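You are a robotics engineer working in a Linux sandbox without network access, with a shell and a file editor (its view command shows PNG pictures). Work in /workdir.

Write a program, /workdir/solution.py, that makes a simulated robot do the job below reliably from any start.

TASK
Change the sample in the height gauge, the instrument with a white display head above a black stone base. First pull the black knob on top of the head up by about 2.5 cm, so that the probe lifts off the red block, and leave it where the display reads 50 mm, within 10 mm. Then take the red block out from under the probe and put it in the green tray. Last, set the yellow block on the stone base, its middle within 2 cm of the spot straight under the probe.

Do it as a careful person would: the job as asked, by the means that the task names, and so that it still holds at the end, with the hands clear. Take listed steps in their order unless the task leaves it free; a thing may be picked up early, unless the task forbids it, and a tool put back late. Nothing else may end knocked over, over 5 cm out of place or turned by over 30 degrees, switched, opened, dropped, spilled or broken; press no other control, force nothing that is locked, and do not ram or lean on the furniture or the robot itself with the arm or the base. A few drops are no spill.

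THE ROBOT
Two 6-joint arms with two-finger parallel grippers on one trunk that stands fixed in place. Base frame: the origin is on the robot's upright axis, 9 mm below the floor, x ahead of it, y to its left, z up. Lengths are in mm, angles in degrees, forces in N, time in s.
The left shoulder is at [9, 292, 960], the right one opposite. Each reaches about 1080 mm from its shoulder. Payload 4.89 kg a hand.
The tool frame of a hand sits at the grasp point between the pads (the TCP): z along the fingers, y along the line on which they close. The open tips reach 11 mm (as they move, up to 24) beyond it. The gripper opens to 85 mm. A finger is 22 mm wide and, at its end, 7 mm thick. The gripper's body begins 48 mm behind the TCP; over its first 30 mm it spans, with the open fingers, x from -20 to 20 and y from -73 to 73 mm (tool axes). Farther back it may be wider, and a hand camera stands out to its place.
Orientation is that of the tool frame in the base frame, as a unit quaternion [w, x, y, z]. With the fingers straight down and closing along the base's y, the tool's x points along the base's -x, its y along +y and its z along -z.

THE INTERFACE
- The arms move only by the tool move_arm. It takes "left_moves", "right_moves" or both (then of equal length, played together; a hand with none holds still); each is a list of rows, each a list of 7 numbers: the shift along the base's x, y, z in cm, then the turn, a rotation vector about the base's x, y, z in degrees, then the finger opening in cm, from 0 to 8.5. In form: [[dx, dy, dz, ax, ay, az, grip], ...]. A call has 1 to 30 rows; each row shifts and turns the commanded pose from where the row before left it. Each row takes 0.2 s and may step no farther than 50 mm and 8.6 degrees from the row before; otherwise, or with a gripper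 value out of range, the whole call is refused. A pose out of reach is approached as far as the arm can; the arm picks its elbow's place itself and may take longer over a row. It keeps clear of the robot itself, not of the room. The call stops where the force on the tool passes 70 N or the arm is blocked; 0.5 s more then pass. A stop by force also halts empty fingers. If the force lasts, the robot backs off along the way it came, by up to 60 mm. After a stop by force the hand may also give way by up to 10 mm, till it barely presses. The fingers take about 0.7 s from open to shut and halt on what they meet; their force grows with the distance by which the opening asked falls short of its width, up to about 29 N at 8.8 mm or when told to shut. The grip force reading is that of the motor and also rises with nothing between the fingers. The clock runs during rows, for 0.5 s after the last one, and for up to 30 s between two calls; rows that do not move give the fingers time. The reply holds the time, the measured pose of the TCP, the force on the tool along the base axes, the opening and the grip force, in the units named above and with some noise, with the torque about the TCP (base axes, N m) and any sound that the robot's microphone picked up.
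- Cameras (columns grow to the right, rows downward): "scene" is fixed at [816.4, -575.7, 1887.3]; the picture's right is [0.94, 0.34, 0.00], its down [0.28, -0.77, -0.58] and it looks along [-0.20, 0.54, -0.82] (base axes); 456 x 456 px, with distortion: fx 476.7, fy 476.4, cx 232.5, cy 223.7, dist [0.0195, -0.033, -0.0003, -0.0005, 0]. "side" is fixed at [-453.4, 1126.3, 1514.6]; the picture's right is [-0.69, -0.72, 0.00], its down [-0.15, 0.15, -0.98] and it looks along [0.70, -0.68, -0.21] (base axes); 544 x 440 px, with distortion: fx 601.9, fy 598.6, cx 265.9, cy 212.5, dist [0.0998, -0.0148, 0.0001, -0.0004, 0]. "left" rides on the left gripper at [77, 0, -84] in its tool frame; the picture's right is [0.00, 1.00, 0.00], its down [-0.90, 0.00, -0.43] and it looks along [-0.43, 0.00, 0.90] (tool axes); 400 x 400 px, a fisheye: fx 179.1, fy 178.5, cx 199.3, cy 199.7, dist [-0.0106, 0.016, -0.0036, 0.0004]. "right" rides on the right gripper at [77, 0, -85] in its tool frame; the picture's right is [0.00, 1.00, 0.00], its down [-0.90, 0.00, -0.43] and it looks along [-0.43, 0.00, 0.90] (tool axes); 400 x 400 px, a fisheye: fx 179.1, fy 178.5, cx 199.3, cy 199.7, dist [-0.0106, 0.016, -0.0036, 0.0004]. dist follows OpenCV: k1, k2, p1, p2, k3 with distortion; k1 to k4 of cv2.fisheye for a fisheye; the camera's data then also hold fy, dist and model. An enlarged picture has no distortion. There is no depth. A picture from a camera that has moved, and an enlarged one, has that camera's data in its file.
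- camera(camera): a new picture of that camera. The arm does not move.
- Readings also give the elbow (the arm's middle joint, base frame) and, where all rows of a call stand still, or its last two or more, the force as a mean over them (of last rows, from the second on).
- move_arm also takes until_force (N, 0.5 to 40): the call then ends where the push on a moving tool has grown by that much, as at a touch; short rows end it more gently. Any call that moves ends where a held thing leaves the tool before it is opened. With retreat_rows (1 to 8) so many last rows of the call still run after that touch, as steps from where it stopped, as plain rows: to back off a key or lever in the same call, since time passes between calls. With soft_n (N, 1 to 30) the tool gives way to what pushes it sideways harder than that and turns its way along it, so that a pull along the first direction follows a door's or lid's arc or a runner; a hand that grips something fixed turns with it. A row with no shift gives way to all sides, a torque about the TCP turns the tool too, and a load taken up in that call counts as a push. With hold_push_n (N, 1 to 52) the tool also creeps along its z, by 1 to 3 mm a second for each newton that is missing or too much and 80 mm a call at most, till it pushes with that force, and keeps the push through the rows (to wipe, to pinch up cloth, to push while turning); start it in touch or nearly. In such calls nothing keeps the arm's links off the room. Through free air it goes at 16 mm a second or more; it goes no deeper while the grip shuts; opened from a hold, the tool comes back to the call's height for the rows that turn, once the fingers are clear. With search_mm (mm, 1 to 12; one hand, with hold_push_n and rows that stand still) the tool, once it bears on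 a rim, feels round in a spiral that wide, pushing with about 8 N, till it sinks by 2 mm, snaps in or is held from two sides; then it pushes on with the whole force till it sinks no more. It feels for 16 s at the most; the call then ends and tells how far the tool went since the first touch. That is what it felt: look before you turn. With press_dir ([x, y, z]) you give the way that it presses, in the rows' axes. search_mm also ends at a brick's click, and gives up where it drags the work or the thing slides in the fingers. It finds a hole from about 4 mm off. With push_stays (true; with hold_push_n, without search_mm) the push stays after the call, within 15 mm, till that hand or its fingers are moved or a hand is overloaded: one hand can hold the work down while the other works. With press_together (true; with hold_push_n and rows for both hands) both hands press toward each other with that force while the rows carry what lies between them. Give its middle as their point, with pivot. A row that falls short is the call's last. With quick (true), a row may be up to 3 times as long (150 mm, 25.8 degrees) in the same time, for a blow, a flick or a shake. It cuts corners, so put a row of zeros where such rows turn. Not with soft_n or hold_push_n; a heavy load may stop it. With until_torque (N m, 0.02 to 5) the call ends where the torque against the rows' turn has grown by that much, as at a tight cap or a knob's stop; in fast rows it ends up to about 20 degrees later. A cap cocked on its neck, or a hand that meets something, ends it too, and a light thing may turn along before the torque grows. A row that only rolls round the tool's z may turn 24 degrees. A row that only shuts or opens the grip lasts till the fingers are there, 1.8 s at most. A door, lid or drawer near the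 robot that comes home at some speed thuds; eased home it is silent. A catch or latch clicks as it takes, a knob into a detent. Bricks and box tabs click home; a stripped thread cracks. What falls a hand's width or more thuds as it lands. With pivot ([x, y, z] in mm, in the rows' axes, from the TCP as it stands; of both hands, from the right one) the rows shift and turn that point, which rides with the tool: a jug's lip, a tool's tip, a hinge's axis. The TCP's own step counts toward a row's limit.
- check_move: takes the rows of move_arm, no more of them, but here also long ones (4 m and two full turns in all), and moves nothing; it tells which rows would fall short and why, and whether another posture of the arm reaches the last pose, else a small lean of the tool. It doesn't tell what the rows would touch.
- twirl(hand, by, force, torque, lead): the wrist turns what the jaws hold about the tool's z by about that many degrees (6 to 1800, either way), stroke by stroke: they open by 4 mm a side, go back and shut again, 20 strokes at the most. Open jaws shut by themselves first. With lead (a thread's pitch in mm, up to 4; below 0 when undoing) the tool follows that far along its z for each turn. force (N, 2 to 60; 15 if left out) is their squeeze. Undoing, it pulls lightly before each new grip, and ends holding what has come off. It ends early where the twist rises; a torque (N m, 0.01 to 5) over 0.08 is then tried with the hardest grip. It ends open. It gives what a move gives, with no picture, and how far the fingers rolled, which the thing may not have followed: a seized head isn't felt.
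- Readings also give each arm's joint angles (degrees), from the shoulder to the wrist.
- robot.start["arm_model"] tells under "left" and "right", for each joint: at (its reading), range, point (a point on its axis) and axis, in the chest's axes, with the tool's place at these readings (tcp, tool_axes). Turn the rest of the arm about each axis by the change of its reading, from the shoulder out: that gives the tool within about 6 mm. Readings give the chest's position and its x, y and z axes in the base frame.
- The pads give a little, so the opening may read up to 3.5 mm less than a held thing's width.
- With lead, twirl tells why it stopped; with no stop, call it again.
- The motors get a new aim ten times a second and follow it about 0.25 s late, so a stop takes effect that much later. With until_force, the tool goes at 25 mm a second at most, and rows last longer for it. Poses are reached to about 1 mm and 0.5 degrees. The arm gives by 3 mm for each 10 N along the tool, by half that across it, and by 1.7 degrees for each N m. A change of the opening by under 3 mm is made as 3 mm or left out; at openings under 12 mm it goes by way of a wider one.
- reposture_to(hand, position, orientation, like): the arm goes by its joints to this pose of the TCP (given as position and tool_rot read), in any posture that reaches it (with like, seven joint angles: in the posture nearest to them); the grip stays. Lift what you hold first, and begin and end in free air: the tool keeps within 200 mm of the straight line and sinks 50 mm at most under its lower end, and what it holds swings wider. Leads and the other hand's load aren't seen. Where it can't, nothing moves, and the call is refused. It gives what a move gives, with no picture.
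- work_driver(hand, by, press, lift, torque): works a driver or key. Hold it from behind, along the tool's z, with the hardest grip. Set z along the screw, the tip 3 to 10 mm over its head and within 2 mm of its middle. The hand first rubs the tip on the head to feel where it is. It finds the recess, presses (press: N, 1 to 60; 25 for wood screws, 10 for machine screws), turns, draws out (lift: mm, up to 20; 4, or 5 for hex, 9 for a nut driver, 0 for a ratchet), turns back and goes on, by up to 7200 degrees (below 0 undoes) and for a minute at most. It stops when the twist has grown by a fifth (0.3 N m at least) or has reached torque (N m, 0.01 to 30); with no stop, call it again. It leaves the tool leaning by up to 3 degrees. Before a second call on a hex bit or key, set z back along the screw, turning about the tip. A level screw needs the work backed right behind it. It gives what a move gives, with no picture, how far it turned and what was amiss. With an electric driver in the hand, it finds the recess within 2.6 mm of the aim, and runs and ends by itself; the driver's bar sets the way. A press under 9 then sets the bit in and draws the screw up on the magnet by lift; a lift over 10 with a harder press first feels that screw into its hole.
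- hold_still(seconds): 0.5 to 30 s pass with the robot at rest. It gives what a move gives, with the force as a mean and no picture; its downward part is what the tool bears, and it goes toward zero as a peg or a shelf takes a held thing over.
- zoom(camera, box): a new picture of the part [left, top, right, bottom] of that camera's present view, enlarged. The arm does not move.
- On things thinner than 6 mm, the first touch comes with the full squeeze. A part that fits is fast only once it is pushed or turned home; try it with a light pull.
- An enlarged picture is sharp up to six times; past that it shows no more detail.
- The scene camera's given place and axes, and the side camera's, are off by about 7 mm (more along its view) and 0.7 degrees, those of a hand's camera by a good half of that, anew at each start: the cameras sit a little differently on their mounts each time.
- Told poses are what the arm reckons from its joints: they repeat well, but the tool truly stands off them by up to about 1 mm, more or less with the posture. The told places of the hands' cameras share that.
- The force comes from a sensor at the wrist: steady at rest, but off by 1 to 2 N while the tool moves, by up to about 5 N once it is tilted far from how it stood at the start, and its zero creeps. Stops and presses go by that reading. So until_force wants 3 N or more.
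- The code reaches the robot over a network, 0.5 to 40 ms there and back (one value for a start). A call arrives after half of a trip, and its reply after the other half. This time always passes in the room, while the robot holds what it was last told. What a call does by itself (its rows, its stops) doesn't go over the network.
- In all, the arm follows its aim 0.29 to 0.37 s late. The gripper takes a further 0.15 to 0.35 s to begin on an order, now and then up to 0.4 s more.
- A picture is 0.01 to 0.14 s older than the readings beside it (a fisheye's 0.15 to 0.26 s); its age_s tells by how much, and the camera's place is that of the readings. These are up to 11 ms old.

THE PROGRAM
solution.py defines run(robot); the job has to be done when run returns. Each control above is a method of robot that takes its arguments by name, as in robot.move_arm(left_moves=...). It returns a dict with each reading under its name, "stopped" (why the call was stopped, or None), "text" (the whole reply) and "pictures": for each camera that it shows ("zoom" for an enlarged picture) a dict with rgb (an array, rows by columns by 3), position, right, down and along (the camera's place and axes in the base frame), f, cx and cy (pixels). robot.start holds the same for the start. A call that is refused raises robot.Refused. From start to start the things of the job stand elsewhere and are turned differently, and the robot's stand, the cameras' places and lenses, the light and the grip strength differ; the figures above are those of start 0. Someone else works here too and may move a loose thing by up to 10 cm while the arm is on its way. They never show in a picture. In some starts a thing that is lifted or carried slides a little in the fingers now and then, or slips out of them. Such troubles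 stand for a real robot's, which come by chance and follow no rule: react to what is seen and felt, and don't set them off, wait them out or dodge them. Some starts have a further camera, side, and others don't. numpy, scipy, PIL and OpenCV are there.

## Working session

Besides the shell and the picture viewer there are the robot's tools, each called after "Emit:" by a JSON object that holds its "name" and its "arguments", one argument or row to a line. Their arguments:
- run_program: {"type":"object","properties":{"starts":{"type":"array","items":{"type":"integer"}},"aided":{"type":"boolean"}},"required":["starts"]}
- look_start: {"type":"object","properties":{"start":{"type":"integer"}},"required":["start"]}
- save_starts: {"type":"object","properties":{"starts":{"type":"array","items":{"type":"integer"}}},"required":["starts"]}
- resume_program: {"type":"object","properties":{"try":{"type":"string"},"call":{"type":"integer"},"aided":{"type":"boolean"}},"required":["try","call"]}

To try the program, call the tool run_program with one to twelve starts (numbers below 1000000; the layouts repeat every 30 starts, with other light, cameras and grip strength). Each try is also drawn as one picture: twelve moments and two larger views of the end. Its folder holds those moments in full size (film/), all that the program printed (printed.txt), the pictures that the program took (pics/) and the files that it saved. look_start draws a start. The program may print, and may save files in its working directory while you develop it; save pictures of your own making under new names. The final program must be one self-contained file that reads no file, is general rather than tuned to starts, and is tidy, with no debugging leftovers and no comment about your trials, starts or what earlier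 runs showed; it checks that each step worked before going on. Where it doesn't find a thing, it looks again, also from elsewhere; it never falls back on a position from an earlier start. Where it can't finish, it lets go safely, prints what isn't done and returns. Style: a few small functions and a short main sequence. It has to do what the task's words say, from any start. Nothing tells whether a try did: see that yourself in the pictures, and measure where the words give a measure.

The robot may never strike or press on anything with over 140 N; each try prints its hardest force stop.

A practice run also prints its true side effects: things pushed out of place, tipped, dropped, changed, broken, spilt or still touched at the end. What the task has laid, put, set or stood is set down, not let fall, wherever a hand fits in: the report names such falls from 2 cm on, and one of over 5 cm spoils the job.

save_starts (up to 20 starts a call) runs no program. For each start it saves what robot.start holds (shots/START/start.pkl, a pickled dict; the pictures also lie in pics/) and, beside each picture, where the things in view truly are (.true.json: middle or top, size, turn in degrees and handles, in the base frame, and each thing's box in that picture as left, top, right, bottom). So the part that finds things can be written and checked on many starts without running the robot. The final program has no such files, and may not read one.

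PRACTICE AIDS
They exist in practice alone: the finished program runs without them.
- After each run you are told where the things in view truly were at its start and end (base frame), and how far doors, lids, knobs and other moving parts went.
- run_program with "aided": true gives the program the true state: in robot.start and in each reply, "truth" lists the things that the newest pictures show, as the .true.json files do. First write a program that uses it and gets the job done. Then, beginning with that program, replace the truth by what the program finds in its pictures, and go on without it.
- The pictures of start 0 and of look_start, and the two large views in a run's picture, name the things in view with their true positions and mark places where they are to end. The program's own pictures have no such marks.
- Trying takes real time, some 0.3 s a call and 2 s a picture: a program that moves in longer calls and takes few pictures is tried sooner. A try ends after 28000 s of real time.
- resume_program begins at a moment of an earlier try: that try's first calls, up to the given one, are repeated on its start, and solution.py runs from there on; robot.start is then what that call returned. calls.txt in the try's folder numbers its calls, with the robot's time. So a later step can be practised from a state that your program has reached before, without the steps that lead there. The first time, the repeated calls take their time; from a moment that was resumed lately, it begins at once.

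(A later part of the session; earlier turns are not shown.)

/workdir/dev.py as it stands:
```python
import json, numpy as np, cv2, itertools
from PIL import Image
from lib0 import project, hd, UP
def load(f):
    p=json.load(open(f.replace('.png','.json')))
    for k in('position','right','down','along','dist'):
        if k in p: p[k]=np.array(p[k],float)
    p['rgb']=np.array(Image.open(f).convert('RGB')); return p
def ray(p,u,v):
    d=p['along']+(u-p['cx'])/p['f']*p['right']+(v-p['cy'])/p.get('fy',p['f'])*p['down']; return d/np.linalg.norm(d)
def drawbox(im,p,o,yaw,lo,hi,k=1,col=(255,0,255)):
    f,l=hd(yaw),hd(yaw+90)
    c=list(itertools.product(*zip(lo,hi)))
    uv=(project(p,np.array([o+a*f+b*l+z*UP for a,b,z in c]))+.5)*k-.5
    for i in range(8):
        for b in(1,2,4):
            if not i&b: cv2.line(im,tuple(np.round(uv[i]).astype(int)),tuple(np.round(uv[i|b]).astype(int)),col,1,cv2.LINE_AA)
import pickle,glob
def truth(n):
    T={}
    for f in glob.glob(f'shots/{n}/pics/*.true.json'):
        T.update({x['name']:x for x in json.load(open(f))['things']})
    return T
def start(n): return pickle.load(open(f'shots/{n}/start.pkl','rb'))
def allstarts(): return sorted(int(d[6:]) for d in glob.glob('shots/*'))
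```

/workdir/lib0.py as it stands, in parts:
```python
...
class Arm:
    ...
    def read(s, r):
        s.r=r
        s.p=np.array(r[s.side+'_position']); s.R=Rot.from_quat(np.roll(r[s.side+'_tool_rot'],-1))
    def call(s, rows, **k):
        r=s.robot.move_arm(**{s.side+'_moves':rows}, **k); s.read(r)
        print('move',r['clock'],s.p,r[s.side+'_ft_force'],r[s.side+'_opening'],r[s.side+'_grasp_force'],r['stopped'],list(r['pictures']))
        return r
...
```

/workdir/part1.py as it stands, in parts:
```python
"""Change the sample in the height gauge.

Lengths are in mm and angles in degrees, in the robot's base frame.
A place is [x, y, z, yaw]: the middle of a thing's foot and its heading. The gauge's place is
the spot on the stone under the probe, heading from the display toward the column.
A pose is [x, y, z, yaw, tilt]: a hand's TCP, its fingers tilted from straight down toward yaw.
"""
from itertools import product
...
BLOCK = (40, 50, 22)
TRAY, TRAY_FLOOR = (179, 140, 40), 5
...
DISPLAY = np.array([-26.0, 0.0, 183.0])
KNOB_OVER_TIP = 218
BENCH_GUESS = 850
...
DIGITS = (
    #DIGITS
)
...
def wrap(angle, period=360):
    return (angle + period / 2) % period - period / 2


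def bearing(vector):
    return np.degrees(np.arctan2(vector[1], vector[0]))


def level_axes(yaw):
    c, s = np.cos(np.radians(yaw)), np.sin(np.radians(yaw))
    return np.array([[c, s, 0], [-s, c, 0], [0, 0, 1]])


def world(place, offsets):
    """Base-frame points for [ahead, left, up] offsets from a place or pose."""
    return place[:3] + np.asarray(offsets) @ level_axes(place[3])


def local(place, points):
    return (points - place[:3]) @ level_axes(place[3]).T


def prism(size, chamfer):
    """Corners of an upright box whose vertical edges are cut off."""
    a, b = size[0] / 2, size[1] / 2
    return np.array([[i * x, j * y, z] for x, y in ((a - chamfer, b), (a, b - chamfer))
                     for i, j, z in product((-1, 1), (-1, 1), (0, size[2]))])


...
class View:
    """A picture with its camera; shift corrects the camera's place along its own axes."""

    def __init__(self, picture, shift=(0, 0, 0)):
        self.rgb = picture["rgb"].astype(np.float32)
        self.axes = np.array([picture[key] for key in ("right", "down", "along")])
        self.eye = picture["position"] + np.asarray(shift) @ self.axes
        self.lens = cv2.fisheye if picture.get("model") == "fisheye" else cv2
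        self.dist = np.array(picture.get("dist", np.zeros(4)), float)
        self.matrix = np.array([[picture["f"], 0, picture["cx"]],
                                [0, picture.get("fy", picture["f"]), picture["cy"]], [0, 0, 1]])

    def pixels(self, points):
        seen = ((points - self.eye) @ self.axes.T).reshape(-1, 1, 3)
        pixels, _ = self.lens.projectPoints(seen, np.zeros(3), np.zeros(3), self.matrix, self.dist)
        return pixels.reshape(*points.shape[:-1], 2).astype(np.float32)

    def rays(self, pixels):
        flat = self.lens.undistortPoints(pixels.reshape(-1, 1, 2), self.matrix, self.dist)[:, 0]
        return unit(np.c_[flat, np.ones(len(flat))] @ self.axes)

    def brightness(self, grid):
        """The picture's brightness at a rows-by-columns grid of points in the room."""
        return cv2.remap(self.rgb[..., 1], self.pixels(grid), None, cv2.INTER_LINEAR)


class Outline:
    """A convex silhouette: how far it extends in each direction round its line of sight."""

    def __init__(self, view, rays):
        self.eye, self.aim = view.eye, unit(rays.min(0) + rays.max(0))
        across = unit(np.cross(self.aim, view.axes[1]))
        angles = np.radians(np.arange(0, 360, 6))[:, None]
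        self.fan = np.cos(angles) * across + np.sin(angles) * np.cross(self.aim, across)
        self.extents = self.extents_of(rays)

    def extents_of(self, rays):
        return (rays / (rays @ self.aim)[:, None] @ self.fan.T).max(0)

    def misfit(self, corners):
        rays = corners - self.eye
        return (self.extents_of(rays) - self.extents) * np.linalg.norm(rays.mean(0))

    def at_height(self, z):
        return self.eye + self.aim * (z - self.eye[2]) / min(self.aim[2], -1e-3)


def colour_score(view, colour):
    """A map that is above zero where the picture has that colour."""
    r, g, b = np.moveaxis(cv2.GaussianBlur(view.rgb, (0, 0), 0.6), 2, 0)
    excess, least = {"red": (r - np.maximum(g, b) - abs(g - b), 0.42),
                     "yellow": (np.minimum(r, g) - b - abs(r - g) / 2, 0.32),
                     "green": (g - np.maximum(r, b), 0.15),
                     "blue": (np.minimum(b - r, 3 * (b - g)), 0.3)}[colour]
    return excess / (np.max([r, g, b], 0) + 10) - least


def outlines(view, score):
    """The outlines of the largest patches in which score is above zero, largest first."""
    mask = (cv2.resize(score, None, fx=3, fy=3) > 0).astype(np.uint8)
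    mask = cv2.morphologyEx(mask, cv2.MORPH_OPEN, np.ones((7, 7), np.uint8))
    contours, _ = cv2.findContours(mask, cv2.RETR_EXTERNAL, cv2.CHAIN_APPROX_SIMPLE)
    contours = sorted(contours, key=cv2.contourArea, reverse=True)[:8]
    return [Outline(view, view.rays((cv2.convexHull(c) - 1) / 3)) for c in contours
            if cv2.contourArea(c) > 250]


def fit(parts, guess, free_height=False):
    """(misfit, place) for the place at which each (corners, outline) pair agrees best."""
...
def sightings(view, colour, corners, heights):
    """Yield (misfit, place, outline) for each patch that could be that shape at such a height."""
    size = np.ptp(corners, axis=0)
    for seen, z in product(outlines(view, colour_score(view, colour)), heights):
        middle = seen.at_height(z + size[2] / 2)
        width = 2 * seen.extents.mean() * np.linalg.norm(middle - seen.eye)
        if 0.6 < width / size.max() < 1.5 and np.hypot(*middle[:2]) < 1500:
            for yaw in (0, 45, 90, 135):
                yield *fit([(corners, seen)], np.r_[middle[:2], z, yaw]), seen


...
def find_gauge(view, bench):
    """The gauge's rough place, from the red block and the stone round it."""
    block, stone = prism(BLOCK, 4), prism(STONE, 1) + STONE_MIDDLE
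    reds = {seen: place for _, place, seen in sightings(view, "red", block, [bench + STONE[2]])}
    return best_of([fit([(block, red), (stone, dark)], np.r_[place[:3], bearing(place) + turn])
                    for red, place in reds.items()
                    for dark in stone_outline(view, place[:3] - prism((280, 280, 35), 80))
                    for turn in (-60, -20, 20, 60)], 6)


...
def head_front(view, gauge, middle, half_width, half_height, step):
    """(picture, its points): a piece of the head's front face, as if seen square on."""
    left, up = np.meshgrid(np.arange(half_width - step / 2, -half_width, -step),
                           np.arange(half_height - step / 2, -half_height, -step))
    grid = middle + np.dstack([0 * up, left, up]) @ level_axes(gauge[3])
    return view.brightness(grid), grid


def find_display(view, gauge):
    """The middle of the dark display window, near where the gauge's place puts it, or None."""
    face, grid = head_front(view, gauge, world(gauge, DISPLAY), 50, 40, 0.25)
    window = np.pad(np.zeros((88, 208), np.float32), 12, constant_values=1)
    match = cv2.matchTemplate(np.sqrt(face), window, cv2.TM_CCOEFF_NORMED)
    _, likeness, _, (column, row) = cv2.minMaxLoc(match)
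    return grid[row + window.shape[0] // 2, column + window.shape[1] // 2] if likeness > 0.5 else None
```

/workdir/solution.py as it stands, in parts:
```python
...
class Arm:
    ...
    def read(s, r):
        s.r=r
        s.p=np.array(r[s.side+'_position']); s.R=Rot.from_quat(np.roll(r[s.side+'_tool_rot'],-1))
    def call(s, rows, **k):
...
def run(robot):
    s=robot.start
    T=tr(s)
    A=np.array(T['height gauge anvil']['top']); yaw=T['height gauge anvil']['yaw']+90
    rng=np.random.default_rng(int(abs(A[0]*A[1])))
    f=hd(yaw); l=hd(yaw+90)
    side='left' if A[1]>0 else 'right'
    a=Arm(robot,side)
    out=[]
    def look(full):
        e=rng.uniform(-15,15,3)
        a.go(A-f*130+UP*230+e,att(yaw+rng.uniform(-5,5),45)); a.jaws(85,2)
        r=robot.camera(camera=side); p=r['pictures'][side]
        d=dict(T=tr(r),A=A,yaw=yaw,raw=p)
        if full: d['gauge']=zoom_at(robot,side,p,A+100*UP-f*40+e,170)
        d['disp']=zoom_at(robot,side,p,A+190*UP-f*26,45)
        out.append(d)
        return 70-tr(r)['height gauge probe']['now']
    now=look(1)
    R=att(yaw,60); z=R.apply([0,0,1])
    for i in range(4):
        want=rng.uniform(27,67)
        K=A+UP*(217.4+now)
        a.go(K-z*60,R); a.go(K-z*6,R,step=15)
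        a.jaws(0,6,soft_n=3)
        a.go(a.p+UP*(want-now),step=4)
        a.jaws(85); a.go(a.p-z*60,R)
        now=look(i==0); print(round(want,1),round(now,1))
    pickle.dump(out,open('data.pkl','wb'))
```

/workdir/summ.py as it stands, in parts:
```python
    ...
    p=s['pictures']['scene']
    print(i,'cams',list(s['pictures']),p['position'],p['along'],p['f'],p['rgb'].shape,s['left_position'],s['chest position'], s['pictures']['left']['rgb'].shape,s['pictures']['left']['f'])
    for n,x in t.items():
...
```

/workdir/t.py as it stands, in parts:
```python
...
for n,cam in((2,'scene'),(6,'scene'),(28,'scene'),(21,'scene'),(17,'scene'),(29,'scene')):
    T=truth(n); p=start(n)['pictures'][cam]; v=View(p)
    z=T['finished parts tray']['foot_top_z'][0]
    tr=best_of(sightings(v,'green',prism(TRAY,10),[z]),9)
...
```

View /workdir/pics/a.png

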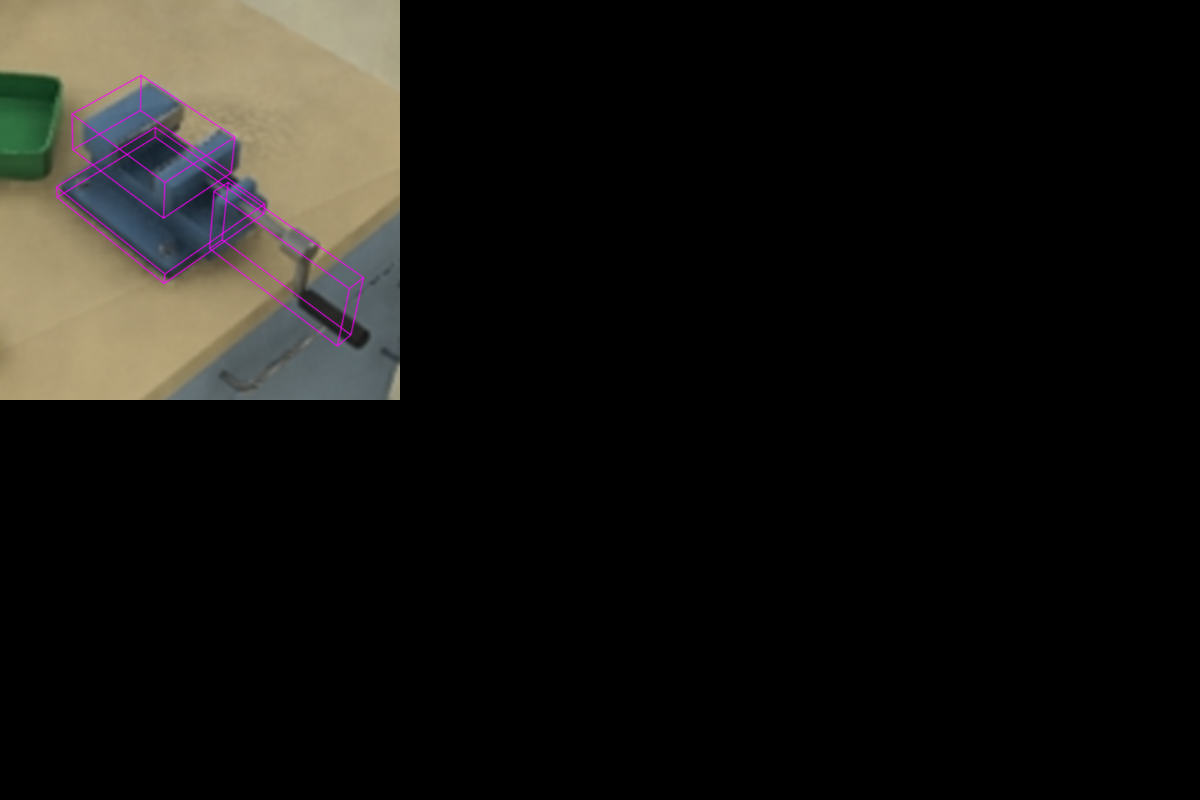

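```bash
cd /workdir; python3 - <<'E'
import re
s=open('part1.py').read()
s=s.replace('''        self.extents = self.extents_of(rays)

    def extents_of''','''        self.extents = self.extents_of(rays)
        self.bleed = 1.5 / view.matrix[0, 0]

    def extents_of''')
s=s.replace('''    def misfit(self, corners):
        rays = corners - self.eye
        return (self.extents_of(rays) - self.extents) * np.linalg.norm(rays.mean(0))
''','''    def misfit(self, corners):
        """By how many mm a shape's silhouette differs, apart from an even bleed of colour."""
        rays = corners - self.eye
        excess = self.extents_of(rays) - self.extents
        excess -= np.clip(np.median(excess + np.roll(excess, 30)) / 2, -self.bleed, self.bleed)
        return excess * np.linalg.norm(rays.mean(0))
''')
s=s.replace('(np.minimum(b - r, 3 * (b - g)), 0.3)','(np.minimum(b - r, 5 * (b - g)), 0.14)')
s=s.replace('for yaw in (0, 45, 90, 135):\n                yield *fit([(corners, seen)], np.r_[middle[:2], z, yaw]), seen','for turn in (-60, -20, 20, 60, 90):\n                yield *fit([(corners, seen)], np.r_[middle[:2], z, bearing(middle) + turn]), seen')
s=s.replace('60)], 6)','60)], 9)')
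open('part1.py','w').write(s)
E
cat > t2.py <<'E'
from dev import *
from part1 import *
np.set_printoptions(precision=0,suppress=True,linewidth=200)
V=np.r_[prism((170,150,15),2),prism((140,100,102),2)+(15,0,0),prism((20,50,88),2)+(-88,0,0)]
def I(x): return None if x is None else str(np.round(x).astype(int).tolist()).replace(' ','')
for n in allstarts():
    s=start(n); T=truth(n)
    v=View(s['pictures']['scene'])
    G=np.r_[T['height gauge anvil']['top'],T['height gauge anvil']['yaw']+90]
    g=find_gauge(v,850); o=[n,'G',None if g is None else I(wrap(g-G)[3])]
    for name,c,sh,off in(('marked drilling block','yellow',prism(BLOCK,4),90),('finished parts tray','green',prism(TRAY,10),0)):
        F=sorted(sightings(v,c,sh,[850]),key=lambda x:x[0])
        o+=[c[0]]+([round(F[0][0],1),I(wrap(F[0][1][3]-T[name]['yaw']-off,180))] if F else [None])
    for cam in('scene','right','left'):
        F=sorted(sightings(View(s['pictures'][cam]),'blue',V,[G[2]-35]),key=lambda x:x[0])
        o+=[cam[0]]+[f"{f[0]:.1f}{I(np.r_[local(G,f[1][:3])[:2],f[1][3]])}" for f in list({id(f[2]):f for f in F[::-1]}.values())[::-1] if f[0]<9]
    print(*o)
E
python3 t2.py
```

```text
0 G 0 y 0.5 0 g 0.8 0 s r 8.7[53,1037,14] l 3.1[-52,-530,0]
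1 G 0 y 0.4 -2 g 0.8 0 s r l 4.2[-3,-562,4]
2 G 1 y 0.4 3 g 0.7 1 s 3.2[7,-468,139] r l 7.3[-25,-460,143]
3 G 0 y 0.5 0 g 2.0 1 s 3.0[53,-568,-6] r l
4 G 0 y 0.5 4 g 0.7 0 s r l 3.9[-8,-593,2]
5 G 0 y 0.6 1 g 0.8 1 s 6.9[-386,-347,53] 1.9[-47,-533,-1] r l 2.8[-40,-537,0]
6 G 0 y 0.4 -2 g 1.0 1 s 2.9[31,-561,-41] r 8.6[17,-529,-43] l 5.2[17,-534,-43]
7 G 0 y 0.5 0 g 0.7 -2 s r 4.9[-14,-583,-3] l 4.7[-3,-593,-4]
8 G -1 y 0.6 2 g 0.9 -1 s 1.8[-24,-571,-45] r l
9 G 0 y 0.6 -1 g 0.7 0 s 3.9[-38,-628,2] r l
10 G None y 0.4 0 g 0.7 1 s 3.5[-3,-642,-2] r l 6.3[5,-625,-1]
11 G -1 y 0.5 -4 g 0.8 0 s 3.7[-47,-451,-11] r l 3.8[12,-458,-6]
12 G 1 y 0.5 3 g 0.7 1 s 5.6[1,-584,4] r l 8.6[-10,-585,3]
13 G 1 y 0.5 1 g 0.7 1 s r 8.7[-25,-456,7] l 6.2[-24,-442,0]
14 G 0 y 0.6 -2 g 0.8 0 s r 3.5[-25,-575,-39] l
15 G 0 y 0.6 0 g 0.9 0 s 3.0[-36,-615,-4] r l
16 G 0 y 0.7 0 g 0.8 -1 s r l
17 G 0 y 0.6 1 g 0.8 1 s 1.8[-15,-470,1] r l
18 G -1 y 0.8 3 g 8.9 2 s 6.7[-1016,-1343,-123] 2.7[-34,-573,-86] r l
19 G 1 y 0.5 3 g 0.8 0 s 1.4[24,-519,-49] r 3.8[29,-529,-48] l 3.3[34,-532,-49]
20 G 1 y 0.8 -1 g 0.8 -1 s 7.7[-625,333,123] 3.4[-40,-543,46] r l
21 G 1 y 0.4 0 g 2.6 -1 s 3.8[-13,-496,-43] r 6.6[-29,-497,-41] l 4.6[-10,-497,-42]
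22 G 1 y 0.8 1 g 1.1 0 s 7.4[-979,448,167] 7.2[-930,115,207] 4.6[-32,-613,1] r 7.4[85,868,37] l 5.7[-19,-637,-2]
23 G 0 y 0.4 2 g 1.4 3 s 4.1[-26,-429,0] r l 5.4[-17,-448,0]
24 G 0 y 0.6 3 g 0.8 0 s 3.5[-25,-508,3] r l 2.7[-3,-499,5]
25 G 0 y 0.6 1 g 0.8 0 s 4.0[-36,-614,4] r l 5.5[-27,-607,94]
26 G 0 y 0.6 1 g 1.7 0 s 5.4[46,-501,-42] r 5.7[34,-536,-38] l 4.9[54,-532,-40]
27 G -1 y 0.6 -2 g 2.2 0 s r 3.7[-11,-569,-52] l 7.1[-9,-574,-53]
28 G -1 y 0.5 0 g 0.9 0 s 4.7[-33,-585,-42] r 7.5[-28,-584,-41] l 3.3[-15,-607,-28]
29 G 0 y 0.5 0 g 0.7 0 s 1.8[28,-523,-39] r 7.1[48,-529,-40] l 8.7[9,-513,-43]
30 G -1 y 0.3 -1 g 1.9 0 s r l 3.2[-53,-531,2]
32 G 0 y 0.6 1 g 0.6 0 s 2.3[7,-481,138] r l 3.4[-13,-468,141]
33 G 0 y 2.5 -89 g 1.8 0 s 4.2[58,-506,-11] r l
36 G 0 y 0.5 -2 g 0.9 1 s r 8.4[131,968,37] l 7.5[42,-521,-4]
39 G -1 y 0.5 -1 g 0.8 -1 s r l 2.3[-21,-618,9]
40 G -1 y 0.4 0 g 0.8 1 s 3.1[-20,-667,-1] r l
41 G 3 y 0.7 3 g 0.9 1 s 2.3[0,-455,38] r 3.1[-7,-454,38] l 2.2[-10,-462,38]
48 G 0 y 0.4 1 g 8.2 0 s 3.3[-58,-531,2] r l 1.8[-55,-537,3]
49 G 0 y 0.5 0 g 0.8 -1 s r 8.0[34,-532,-49] l 5.8[21,-530,-49]
55 G -1 y 0.5 -2 g 0.9 0 s 4.0[-26,-648,4] r l
57 G -1 y 0.6 -2 g 0.9 -1 s 6.7[-1433,-1585,-182] 3.7[-30,-565,-52] r 2.8[-11,-571,-51] l
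59 G 0 y 0.6 -1 g 0.6 0 s 4.5[39,-541,-39] r 2.5[37,-536,-36] l 4.6[50,-535,-39]
62 G 1 y 0.6 5 g 0.7 1 s 4.0[-6,-450,135] r 5.4[-24,-462,-34] l
70 G 1 y 0.4 2 g 0.9 0 s 6.5[-2,-613,2] r l
78 G -1 y 0.5 1 g 0.8 0 s r l
85 G -1 y 0.7 -4 g 1.1 0 s 1.7[-20,-606,4] r 7.8[101,935,36] l 5.0[-19,-606,0]
```

```bash
cd /workdir; cat >> part1.py <<'E'


def read_display(view, gauge, window):
    """The number on the display, to a tenth, or None if its digits aren't clear."""
    glyphs = [np.float32([list(map(int, row)) for row in glyph.split()]) for glyph in DIGITS]
    number = 0
    for left, weight in DIGIT_PLACES:
        cells = [head_front(view, gauge, window + (0, left + a, b) @ level_axes(gauge[3]),
                            2.1, 3.15, 0.7)[0] for a, b in product((-0.35, 0, 0.35), repeat=2)]
        likeness = [max(cv2.matchTemplate(cell, glyph, cv2.TM_CCOEFF_NORMED).item()
                        for cell in cells) for glyph in glyphs]
        if max(likeness) < 0.7:
            return None
        number += weight * np.argmax(likeness)
    return number
E
sed -i 's/^KNOB_OVER_TIP = 218/KNOB_OVER_TIP = 218\nDIGIT_PLACES = ((17.6, 10), (12.9, 1), (5.9, 0.1))/' part1.py
cat > t.py <<'E'
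from digits import *
import part1
PL=(17.6,12.9,5.9,1.2)
def cell(v,G,m,l,a=0,b=0): return head_front(v,G,m+(0,l+a,b)@level_axes(G[3]),2.1,3.15,.7)[0]
def learn(data):
    out=[]
    for k in '0123456789':
        S=[(v,G,m,l) for n,lab,v,G,m in data for c,l in zip(lab,PL) if c==k and (lab!='2364' or n in(4,5))]
        t=np.mean([cell(*s)/cell(*s).max() for s in S],0)
        for it in range(2):
            C=[max((cell(*s,a,b) for a,b in product((-.35,-.17,0,.17,.35),repeat=2)),key=lambda c:cv2.matchTemplate(c,t,cv2.TM_CCOEFF_NORMED).item()) for s in S]
            t=np.mean([c/c.max() for c in C],0)
        t=(t-t.min())/np.ptp(t)
        out.append(' '.join(''.join(str(int(round(x*9))) for x in r) for r in t))
    return out
res=[]
for n0 in L:
    part1.DIGITS=learn([d for d in data if d[0]!=n0])
    gl=[np.float32([list(map(int,r)) for r in g.split()]) for g in part1.DIGITS]
    for n,lab,v,G,m in data:
        if n!=n0: continue
        r=read_display(v,G,m)
        if r is None or abs(r-int(lab[:3])/10)>.01: print('wrong',n,lab,r)
        for c,l in zip(lab[:3],PL):
            lk=np.array([max(cv2.matchTemplate(cell(v,G,m,l,a,b),g,cv2.TM_CCOEFF_NORMED).item() for a,b in product((-.35,0,.35),repeat=2)) for g in gl])
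            me=lk[int(c)]; lk[int(c)]=0; res.append((round(me-lk.max(),3).item(),round(me,2).item(),c,int(lk.argmax()),lab))
print(sorted(res)[:12], min(r[1] for r in res))
open('digits.txt','w').write('\n'.join(f'    "{g}",' for g in learn(data))); print(open('digits.txt').read())
E
python3 t.py
```

```text
[(0.034, 0.81, '6', 5, '6069'), (0.038, 0.91, '6', 8, '4647'), (0.045, 0.87, '6', 8, '4266'), (0.064, 0.9, '6', 8, '3623'), (0.064, 0.93, '6', 8, '4460'), (0.066, 0.82, '5', 9, '4855'), (0.081, 0.86, '6', 8, '5363'), (0.092, 0.94, '6', 8, '6069'), (0.099, 0.91, '3', 1, '5384'), (0.1, 0.88, '3', 1, '4395'), (0.12, 0.91, '3', 1, '4132'), (0.131, 0.86, '3', 1, '5363')] 0.77
    "146640 499973 476445 464345 454346 564346 565445 588864 378961",
    "024530 488851 467851 125751 015751 015751 115751 357874 689997",
    "267652 689985 543576 002686 025774 268741 577300 787654 899996",
    "268863 799997 443477 013686 038984 013687 432377 898897 479984",
    "002453 025886 137886 257785 455675 664686 899998 445787 001475",
    "356664 689885 653100 688753 789997 222477 110377 776787 479985",
    "036762 389986 475222 576652 799986 675357 674257 588787 268984",
    "467765 689998 112465 002564 014762 125741 246631 356520 356420",
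    "057750 388874 355334 277653 179972 366444 453125 477665 168871",
    "145530 699974 675565 664356 687677 488987 112466 566665 589962",
```

```bash
cd /workdir; cat > main.py <<'E'
"""Change the sample in the height gauge.

Lengths are in mm and angles in degrees, in the robot's base frame.
A place is [x, y, z, yaw]: the middle of a thing's foot and its heading. The gauge's place is
the spot on the stone under the probe, heading from the display toward the column.
A pose is [x, y, z, yaw, tilt]: a hand's TCP, its fingers tilted from straight down toward yaw.
"""
from collections import namedtuple
from itertools import product

import cv2
import numpy as np
from scipy.optimize import least_squares
from scipy.spatial.transform import Rotation

UP = np.array([0.0, 0.0, 1.0])
WANTED_READING = 50

# Sizes and offsets are [ahead, left, up]; a shape is a list of (size, offset of the foot) boxes.
BLOCK = (40, 50, 22)
BLOCK_ON_EDGE = [(22, 50, 40), (22, 40, 50)]
TRAY, TRAY_FLOOR = (179, 140, 40), 5
TRAY_WALLS = [((179, 5, 40), (0, 67.5, 0)), ((179, 5, 40), (0, -67.5, 0)),
              ((5, 140, 40), (87, 0, 0)), ((5, 140, 40), (-87, 0, 0))]
STONE_HEIGHT = 35
STONE = ((180, 150, STONE_HEIGHT), (20, 0, -STONE_HEIGHT))
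HEAD, COLUMN = ((131, 60, 66), (34, 0, 138)), ((26, 26, 240), (82, 0, 0))
PROBE, KNOB = ((8, 8, 200), (0, 0, 48)), ((26, 26, 50), (0, 0, 230))
KNOB_OVER_TIP, KNOB_WIDTH = 218, 25
VICE = [((170, 150, 15), (0, 0, 0)), ((140, 100, 102), (15, 0, 0)), ((20, 50, 88), (-88, 0, 0))]
VICE_CRANK = ((115, 30, 90), (-120, 0, 0)), ((110, 30, 30), (-215, 0, 0))

# The display's middle, its digits' (offset to the left, weight), and the glyphs 0 to 9.
DISPLAY = np.array([-26.0, 0.0, 183.0])
DIGIT_PLACES = ((17.6, 10), (12.9, 1), (5.9, 0.1))
DIGITS = (
#DIGITS
)

# The arm, and the poses in which it works.
UPPER_ARM, FOREARM, WRIST_OFFSET, WRIST_LINK, HAND_LENGTH = 425, 392, 134, 100, 242
OPEN = 85
BLOCK_TILT, KNOB_TILT = 42, 60
BLOCK_GRASP = np.array([-9, 0, 27])
CARRY_HEIGHT = 54
AMPLE_ROOM = 16

Thing = namedtuple("Thing", "place size")


class Trouble(Exception):
    """A step didn't work."""


# ---------------------------------------------------------------- geometry

def unit(vectors):
    return vectors / np.linalg.norm(vectors, axis=-1, keepdims=True)


def wrap(angle, period=360):
    return (angle + period / 2) % period - period / 2


def bearing(vector):
    return np.degrees(np.arctan2(vector[1], vector[0]))


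def level_axes(yaw):
    c, s = np.cos(np.radians(yaw)), np.sin(np.radians(yaw))
    return np.array([[c, s, 0], [-s, c, 0], [0, 0, 1]])


def world(place, offsets):
    """Base-frame points for [ahead, left, up] offsets from a place or pose."""
    return place[:3] + np.asarray(offsets) @ level_axes(place[3])


def local(place, points):
    return (points - place[:3]) @ level_axes(place[3]).T


def shifted(pose, ahead=0, left=0, up=0):
    return np.r_[world(pose, (ahead, left, up)), pose[3:]]


def drawn_back(pose, distance):
    """The pose that lies so far back along the fingers."""
    tilt = np.radians(pose[4])
    return shifted(pose, ahead=-distance * np.sin(tilt), up=distance * np.cos(tilt))


def attitudes(poses):
    return Rotation.from_euler("ZY", np.c_[poses[:, 3], 180 - poses[:, 4]], degrees=True)


def steps(waypoints, pace):
    """Poses along the waypoints, at most pace mm and 5 degrees apart, without the first."""
    counts = [max(np.linalg.norm((b - a)[:3]) / pace, np.linalg.norm((b - a)[3:]) / 5)
              for a, b in zip(waypoints, waypoints[1:])]
    return np.concatenate([np.linspace(a, b, int(count) + 2)[1:]
                           for a, b, count in zip(waypoints, waypoints[1:], counts)])


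def corners_of(size, foot=(0, 0, 0), chamfer=1):
    """Corners of an upright box whose vertical edges are cut off."""
    a, b = size[0] / 2, size[1] / 2
    return np.array([[i * x, j * y, z] for x, y in ((a - chamfer, b), (a, b - chamfer))
                     for i, j, z in product((-1, 1), (-1, 1), (0, size[2]))]) + foot


def box_distance(points, place, size, foot):
    beyond = abs(local(place, points) - foot - UP * size[2] / 2) - np.divide(size, 2)
    return np.linalg.norm(beyond.clip(0), axis=-1) + beyond.max(-1).clip(None, 0)


def is_over(point, place, size, foot=(0, 0, 0)):
    return all(abs(local(place, point[:3]) - foot)[:2] < np.divide(size[:2], 2))


def same_place(a, b):
    return np.linalg.norm((a - b)[:3]) < 7 and abs(wrap(a[3] - b[3], 180)) < 7


# ---------------------------------------------------------------- seeing

class View:
    """A picture with its camera; shift corrects the camera's place along its own axes."""

    def __init__(self, picture, shift=(0, 0, 0)):
        self.rgb = picture["rgb"].astype(np.float32)
        self.axes = np.array([picture[key] for key in ("right", "down", "along")])
        self.eye = picture["position"] + np.asarray(shift) @ self.axes
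        self.lens = cv2.fisheye if picture.get("model") == "fisheye" else cv2
        self.dist = np.array(picture.get("dist", np.zeros(4)), float)
        self.matrix = np.array([[picture["f"], 0, picture["cx"]],
                                [0, picture.get("fy", picture["f"]), picture["cy"]], [0, 0, 1]])

    def pixels(self, points):
        seen = ((points - self.eye) @ self.axes.T).reshape(-1, 1, 3)
        pixels, _ = self.lens.projectPoints(seen, np.zeros(3), np.zeros(3), self.matrix, self.dist)
        return pixels.reshape(*points.shape[:-1], 2).astype(np.float32)

    def rays(self, pixels):
        flat = self.lens.undistortPoints(pixels.reshape(-1, 1, 2), self.matrix, self.dist)[:, 0]
        return unit(np.c_[flat, np.ones(len(flat))] @ self.axes)

    def brightness(self, pixels):
        return cv2.remap(self.rgb[..., 1], pixels, None, cv2.INTER_LINEAR)


class Outline:
    """A convex silhouette: how far it extends in each direction round its line of sight."""

    def __init__(self, view, rays):
        self.eye, self.aim = view.eye, unit(rays.min(0) + rays.max(0))
        across = unit(np.cross(self.aim, view.axes[1]))
        angles = np.radians(np.arange(0, 360, 6))[:, None]
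        self.fan = np.cos(angles) * across + np.sin(angles) * np.cross(self.aim, across)
        self.extents = self.extents_of(rays)
        self.bleed = 1.5 / view.matrix[0, 0]

    def extents_of(self, rays):
        return (rays / (rays @ self.aim)[:, None] @ self.fan.T).max(0)

    def misfit(self, corners):
        """By how many mm a shape's silhouette differs, apart from an even bleed of colour."""
        rays = corners - self.eye
        excess = self.extents_of(rays) - self.extents
        bleed = np.median(excess.reshape(2, -1).mean(0)).clip(-self.bleed, self.bleed)
        return (excess - bleed) * np.linalg.norm(rays.mean(0))

    def at_height(self, z):
        return self.eye + self.aim * (z - self.eye[2]) / min(self.aim[2], -1e-3)


def outlines(view, score):
    """The outlines of the largest patches in which score is above zero, largest first."""
    mask = (cv2.resize(score, None, fx=3, fy=3) > 0).astype(np.uint8)
    mask = cv2.morphologyEx(mask, cv2.MORPH_OPEN, np.ones((7, 7), np.uint8))
    contours, _ = cv2.findContours(mask, cv2.RETR_EXTERNAL, cv2.CHAIN_APPROX_SIMPLE)
    contours = sorted(contours, key=cv2.contourArea, reverse=True)[:8]
    return [Outline(view, view.rays((cv2.convexHull(c) - 1) / 3)) for c in contours
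            if cv2.contourArea(c) > 250]


def coloured(view, colour):
    """The outlines of the patches that have that colour."""
    r, g, b = np.moveaxis(cv2.GaussianBlur(view.rgb, (0, 0), 0.6), 2, 0)
    excess, least = {"red": (r - np.maximum(g, b) - abs(g - b), 0.42),
                     "yellow": (np.minimum(r, g) - b - abs(r - g) / 2, 0.32),
                     "green": (g - np.maximum(r, b), 0.15),
                     "blue": (np.minimum(b - r, 5 * (b - g)), 0.14)}[colour]
    return outlines(view, excess / (np.max([r, g, b], 0) + 10) - least)


def darkest(view, bounds):
    """A list with the outline of the largest dark patch, if any, within those points."""
    region = np.zeros(view.rgb.shape[:2], np.uint8)
    cv2.fillConvexPoly(region, cv2.convexHull(view.pixels(bounds)).astype(np.int32), 1)
    if not region.any():
        return []
    grey = view.rgb.mean(2)
    limit = np.percentile(grey[region > 0], [10, 90]).mean()
    return outlines(view, np.where(region, limit - grey, -limit))[:1]


def fit(parts, guess, free_height=False):
    """(misfit, place) for the place at which all (corners, outline) pairs agree best."""
    free = np.eye(4)[[0, 1, 2, 3] if free_height else [0, 1, 3]]

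    def misfits(change):
        place = guess + change @ free
        return np.concatenate([seen.misfit(world(place, corners)) for corners, seen in parts])

    best = least_squares(misfits, np.zeros(len(free)), loss="cauchy", f_scale=1.5, ftol=1e-4)
    return abs(best.fun).mean(), guess + best.x @ free


def sightings(view, colour, corners, heights):
    """Yield (misfit, place, outline) for each patch that could be that shape at such a height."""
    size = np.ptp(corners, axis=0)
    for seen, z in product(coloured(view, colour), heights):
        middle = seen.at_height(z + size[2] / 2)
        width = 2 * seen.extents.mean() * (middle - seen.eye) @ seen.aim
        if 0.5 < width / size.max() < 1.6 and np.hypot(*middle[:2]) < 1500:
            yield *best_of(fit([(corners, seen)], np.r_[middle[:2], z, bearing(middle) + turn])
                           for turn in (-60, -20, 20, 60, 90)), seen


def best_of(fits, worst=np.inf):
    """The (misfit, ...) entry with the smallest misfit, or None if none is under worst."""
    return min((each for each in fits if each[0] < worst), key=lambda each: each[0], default=None)


def find_bench(views):
    """The bench's height, from where the lines of sight to the tray cross, or None."""
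    tray = corners_of(TRAY, chamfer=10)
    found = [best_of(sightings(view, "green", tray, range(600, 1100, 50)), 4) for view in views]
    found = [each for each in found if each]
    crossing = best_of([fit([(tray, a[2]), (tray, b[2])], a[1], free_height=True)
                        for a, b in product(found, found) if a[2].aim @ b[2].aim < 0.97], 8)
    return crossing[1][2] if crossing else best_of(found)[1][2] if found else None


def find_gauge(views, bench):
    """The gauge's rough place, from the red block and the stone round it, or None."""
    block, stone = corners_of(BLOCK, chamfer=4), corners_of(*STONE)
    surroundings = corners_of((280, 280, STONE_HEIGHT), chamfer=80)
    best = best_of([fit([(block, red), (stone, dark)], np.r_[place[:3], bearing(place) + turn])
                    for view in views
                    for _, place, red in sightings(view, "red", block, [bench + STONE_HEIGHT])
                    for dark in darkest(view, place[:3] - surroundings)
                    for turn in (-60, -20, 20, 60)], 8)
    return best and best[1]


def find_vice(views, bench):
    """The vice's place, heading away from its crank, or None."""
    corners = np.concatenate([corners_of(*box) for box in VICE])
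    best = best_of([each for view in views for each in sightings(view, "blue", corners, [bench])], 6)
    if best:
        place = best[1]
        return np.r_[place[:3], bearing(place) + wrap(place[3] - bearing(place), 180)]
    return None


def camera_shift(views, pose):
    """How far a hand's camera sits off its told place, from the edges of the open finger pads.

    The views are all of that camera, and the first was taken in the given pose.
    """
    edges = [(np.linspace(a, b, 6), np.array(outward)) for a, b, outward in (
        ((-9, 42.5, 11), (9, 42.5, 11), (0, 0, 2.5)),
        ((-11, 42.5, -20), (-11, 42.5, 8), (-2.5, 0, 0)),
        ((11, 43.5, 11), (11, 48.5, 11), (0, 0, 2)),
        ((11, 50, -6), (11, 50, 9), (0, 1.2, 0)))]
    shift = np.zeros(3)
    for step, count, band in ((2, 8, 1), (0.5, 4, 0.6)):
        shifts = shift + step * np.array(list(product(range(-count, count + 1), repeat=3)))
        levels = []
        for side in (-band, band):
            points = np.concatenate([(line + side * outward) * (1, mirror, 1)
                                     for line, outward in edges for mirror in (1, -1)])
            points = pose[:3] + attitudes(pose[None])[0].apply(points)
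            pixels = views[0].pixels(points - (shifts @ views[0].axes)[:, None])
            levels.append(np.log([view.brightness(pixels) + 10 for view in views]))
        shift = shifts[(levels[1] - levels[0]).clip(-0.2, 1).sum((0, 2)).argmax()]
    return shift


def head_front(view, middle, yaw, half_width, half_height, step):
    """(picture, its points): a piece of the head's front face, as if seen square on."""
    left, up = np.meshgrid(np.arange(half_width - step / 2, -half_width, -step),
                           np.arange(half_height - step / 2, -half_height, -step))
    grid = middle + np.dstack([0 * up, left, up]) @ level_axes(yaw)
    return view.brightness(view.pixels(grid)), grid


def find_display(view, gauge):
    """The middle of the dark display window, near where the gauge's place puts it, or None."""
    face, grid = head_front(view, world(gauge, DISPLAY), gauge[3], 50, 40, 0.25)
    window = np.pad(np.zeros((88, 208), np.float32), 12, constant_values=1)
    match = cv2.matchTemplate(np.sqrt(face), window, cv2.TM_CCOEFF_NORMED)
    _, likeness, _, (column, row) = cv2.minMaxLoc(match)
    if likeness < 0.55:
        return None
    return grid[row + window.shape[0] // 2, column + window.shape[1] // 2]


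def read_display(view, window, yaw):
    """The number on the display, to a tenth, or None if its digits aren't clear."""
    glyphs = [np.float32([list(map(int, row)) for row in glyph.split()]) for glyph in DIGITS]
    number = 0
    for left, weight in DIGIT_PLACES:
        cells = [head_front(view, window + (0, left + a, b) @ level_axes(yaw), yaw, 2.1, 3.15, 0.7)[0]
                 for a, b in product(np.linspace(-0.6, 0.6, 7), (-0.35, 0, 0.35))]
        likeness = [max(cv2.matchTemplate(cell, glyph, cv2.TM_CCOEFF_NORMED).item()
                        for cell in cells) for glyph in glyphs]
        if max(likeness) < 0.7:
            return None
        number += weight * np.argmax(likeness)
    return number


# ---------------------------------------------------------------- moving

class Arm:
    """One arm with its gripper and camera."""

    def __init__(self, robot, side):
        self.robot, self.side, self.reply = robot, side, robot.start
        self.base = np.add(robot.start["arm_model"][side]["point"][0], robot.start["chest position"])
        self.offset = WRIST_OFFSET if side == "right" else -WRIST_OFFSET
        self.home = self.pose
        self.grip = OPEN
        self.held = None
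        self.camera_shift = np.zeros(3)

    @property
    def pose(self):
        _, y, z = Rotation.from_quat(np.roll(self.reply[self.side + "_tool_rot"], -1)).apply(np.eye(3))
        at, yaw = self.reply[self.side + "_position"], bearing(y) - 90
        return self.facing_out(np.r_[at, yaw, bearing([-z[2], z @ level_axes(yaw)[0]])])

    @property
    def opening(self):
        return self.reply[self.side + "_opening"]

    def outward(self, point):
        return bearing(point[:3] - self.base)

    def facing_out(self, pose):
        """The same pose, with the yaw counted from the way in which the arm points."""
        return np.r_[pose[:3], self.outward(pose) + wrap(pose[3] - self.outward(pose)), pose[4]]

    def joints(self, poses):
        """For each pose, the bends of the arm from the wrist to the elbow, and its spare reach."""
        fingers = attitudes(poses).apply(UP)
        wrist = poses[:, :3] - HAND_LENGTH * fingers
        x, y, _ = (wrist - self.base).T
        swing = np.arctan2(y, x) - np.arcsin((self.offset / np.hypot(x, y)).clip(-1, 1))
        across = np.c_[-np.sin(swing), np.cos(swing), 0 * swing]
        bend = wrist - WRIST_LINK * unit(np.cross(fingers, across))
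        end = bend - self.offset * across
        span, way = np.linalg.norm(end - self.base, axis=1)[:, None], unit(end - self.base)
        along = (UPPER_ARM ** 2 - FOREARM ** 2 + span ** 2) / (2 * span)
        rise = np.sqrt((UPPER_ARM ** 2 - along ** 2).clip(0))
        elbow = self.base + along * way + rise * np.cross(way, across)
        spare = np.min([2 * (UPPER_ARM + FOREARM - 2 - span[:, 0]), np.hypot(x, y) - 170,
                        135 - abs(wrap(poses[:, 3] - np.degrees(swing)))], axis=0)
        return (wrist, bend, end, elbow), spare

    def spheres(self, poses, opening):
        """(centres for each pose, radii) of spheres that fill the hand, the wrist and the forearm."""
        half = opening / 2
        finger = [(0, half + 2, 12 - opening / 8, 8), (0, half + 2, -10, 11), (0, half + 13, -35, 17),
                  (0, half / 2 + 31, -64, 21), (0, 18, -69, 21)]
        hand = np.array(finger + [(x, -y, z, r) for x, y, z, r in finger]
                        + [(81, 0, -93, 17), (55, 0, -105, 15)]
                        + [(0, 0, -z, 39) for z in range(105, 270, 20)])
        centres = [poses[:, None, :3] + hand[:, :3] @ attitudes(poses).inv().as_matrix()]
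        joints, _ = self.joints(poses)
        for a, b, count in zip(joints, joints[1:], (5, 7, 16)):
            centres.append(np.linspace(a, b + 25 * unit(b - a), count, axis=1))
        centres = np.concatenate(centres, axis=1)
        return centres, np.r_[hand[:, 3], np.full(centres.shape[1] - len(hand), 45)]

    def send(self, rows, **options):
        self.reply = self.robot.move_arm(**{self.side + "_moves": rows}, **options)
        return self.reply["stopped"]

    def move(self, target, pace=30, **options):
        """Go straight toward a pose; tell why the arm stopped, if it did."""
        poses = steps([self.pose, target], pace)
        now = Rotation.from_quat([np.roll(self.reply[self.side + "_tool_rot"], -1)])
        turns = Rotation.concatenate([now, attitudes(poses)])
        rows = np.c_[np.diff(poses[:, :3], axis=0, prepend=[self.pose[:3]]) / 10,
                     (turns[1:] * turns[:-1].inv()).as_rotvec(degrees=True),
                     np.full(len(poses), self.grip / 10)].tolist()
        for first in range(0, len(rows), 30):
            if self.send(rows[first:first + 30], **options):
                break
        return self.reply["stopped"]

    def reach(self, target, pace=30, **options):
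        """Go straight to a pose, and make sure of it."""
        stopped = self.move(target, pace, **options)
        if self.held and abs(self.opening - self.held.size[1]) > 10:
            self.held = None
            raise Trouble("the block slipped out of the fingers")
        if np.linalg.norm((self.pose - target)[:3]) > 6:
            raise Trouble(f"the {self.side} hand didn't get there: {stopped}")

    def set_grip(self, opening, **options):
        self.grip = opening
        self.send([[0, 0, 0, 0, 0, 0, opening / 10]] * 7, **options)

    def picture(self):
        self.reply = self.robot.hold_still(seconds=0.5)
        return self.robot.camera(camera=self.side)["pictures"][self.side]

    def look(self):
        return View(self.picture(), self.camera_shift)

    def look_closer(self, view, point, radius):
        """An enlarged view of what lies within radius of a point in the present view."""
        half = radius * view.matrix[0, 0] / np.linalg.norm(point - view.eye)
        middle = view.pixels(point).clip(half, np.array(view.rgb.shape[1::-1]) - half)
        box = np.r_[middle - half, middle + half].round().astype(int).tolist()
        return View(self.robot.zoom(camera=self.side, box=box)["pictures"]["zoom"], self.camera_shift)


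class Bench:
    """What is known of the things on the bench, and the arms that work among them."""

    def __init__(self, robot):
        self.robot = robot
        self.arms = [Arm(robot, "left"), Arm(robot, "right")]
        self.arm = self.height = self.gauge = self.vice = None
        self.things = {}

    def scene(self):
        return View(self.robot.camera(camera="scene")["pictures"]["scene"])

    def surface_under(self, point):
        if is_over(point, self.gauge, *STONE):
            return self.gauge[2]
        if "green" in self.things and is_over(point, *self.things["green"]):
            return self.height + TRAY_FLOOR
        return self.height

    def spot(self, colour, views):
        """Note where the tray or block of that colour is; tell whether the views show it."""
        if colour == "green":
            sizes, chamfer, heights = [TRAY], 10, [self.height]
        else:
            sizes, chamfer = [BLOCK, *BLOCK_ON_EDGE], 4
            heights = [self.height, self.height + TRAY_FLOOR, self.gauge[2]]
        best = best_of([(misfit + (size in BLOCK_ON_EDGE)
                         + (size != TRAY and place[2] != self.surface_under(place)), Thing(place, size))
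                        for view, size in product(views, sizes) for misfit, place, _ in
                        sightings(view, colour, corners_of(size, chamfer=chamfer), heights)], 4)
        if best:
            self.things[colour] = best[1]
        return best is not None

    def obstacles(self, ignore):
        """The (place, size, foot) boxes that an arm has to keep clear of."""
        boxes = []
        if self.gauge is not None:
            boxes += [(self.gauge, *box) for box in (STONE, HEAD, COLUMN, PROBE, KNOB)]
        if self.vice is not None:
            boxes += [(self.vice, *box) for box in (*VICE, *VICE_CRANK)]
        for colour, (place, size) in self.things.items():
            if colour != ignore:
                boxes += [(place, *box) for box in (TRAY_WALLS if size == TRAY else [(size, 0)])]
        return boxes

    def room(self, arm, waypoints, opening=OPEN, ignore=None):
        """The least clearance or spare reach of an arm along the waypoints."""
        poses = np.r_[[waypoints[0]], steps(waypoints, 15)]
        centres, radii = arm.spheres(poses, opening)
        other, = (each for each in self.arms if each is not arm)
        boxes = self.obstacles(ignore) + [(other.home, (170, 170, 330), (-25, 0, -25))]
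        return min(arm.joints(poses)[1].min(),
                   *((box_distance(centres, *box) - radii).min() for box in boxes))

    def use(self, arm):
        """Work with that arm from now on; the other one goes home."""
        if self.arm not in (None, arm):
            self.travel(self.arm.home)
        self.arm = arm

    def travel(self, target, ignore=None):
        """Take the working arm to a pose by the shortest way that leaves enough room."""
        arm, start = self.arm, self.arm.pose
        wanted = min(AMPLE_ROOM * (1 if arm.held else 2),
                     *(self.room(arm, [end, end], arm.opening, ignore) - 2 for end in (start, target)))
        best_room, best_way = -np.inf, None
        for way in detours(start, target, climb_cost=4 if arm.held else 1):
            room = self.room(arm, way, arm.opening, ignore)
            if room > best_room + 1:
                best_room, best_way = room, way
            if best_room >= wanted:
                break
        if best_room < min(wanted, 0):
            raise Trouble(f"there is no free way for the {arm.side} arm")
        for pose in best_way[1:]:
            arm.reach(pose, pace=20 if arm.held else 35)


def detours(start, target, climb_cost):
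    """Ways between two poses, straight or through shifted waypoints, the shortest first."""
    ways = [[start, target]]
    level = (-160, -70, 0, 70, 160)
    for shift, shares in product(product(level, level, (0, 25, 80, 180, 300)),
                                 ((0,), (0.5,), (1,), (0, 1))):
        ways.append([start, *(start + share * (target - start) + np.r_[shift, 0, 0]
                              for share in shares), target])
    return sorted(ways, key=lambda way: np.linalg.norm(
        np.diff(way, axis=0) * (1, 1, climb_cost, 0, 0), axis=1).sum())


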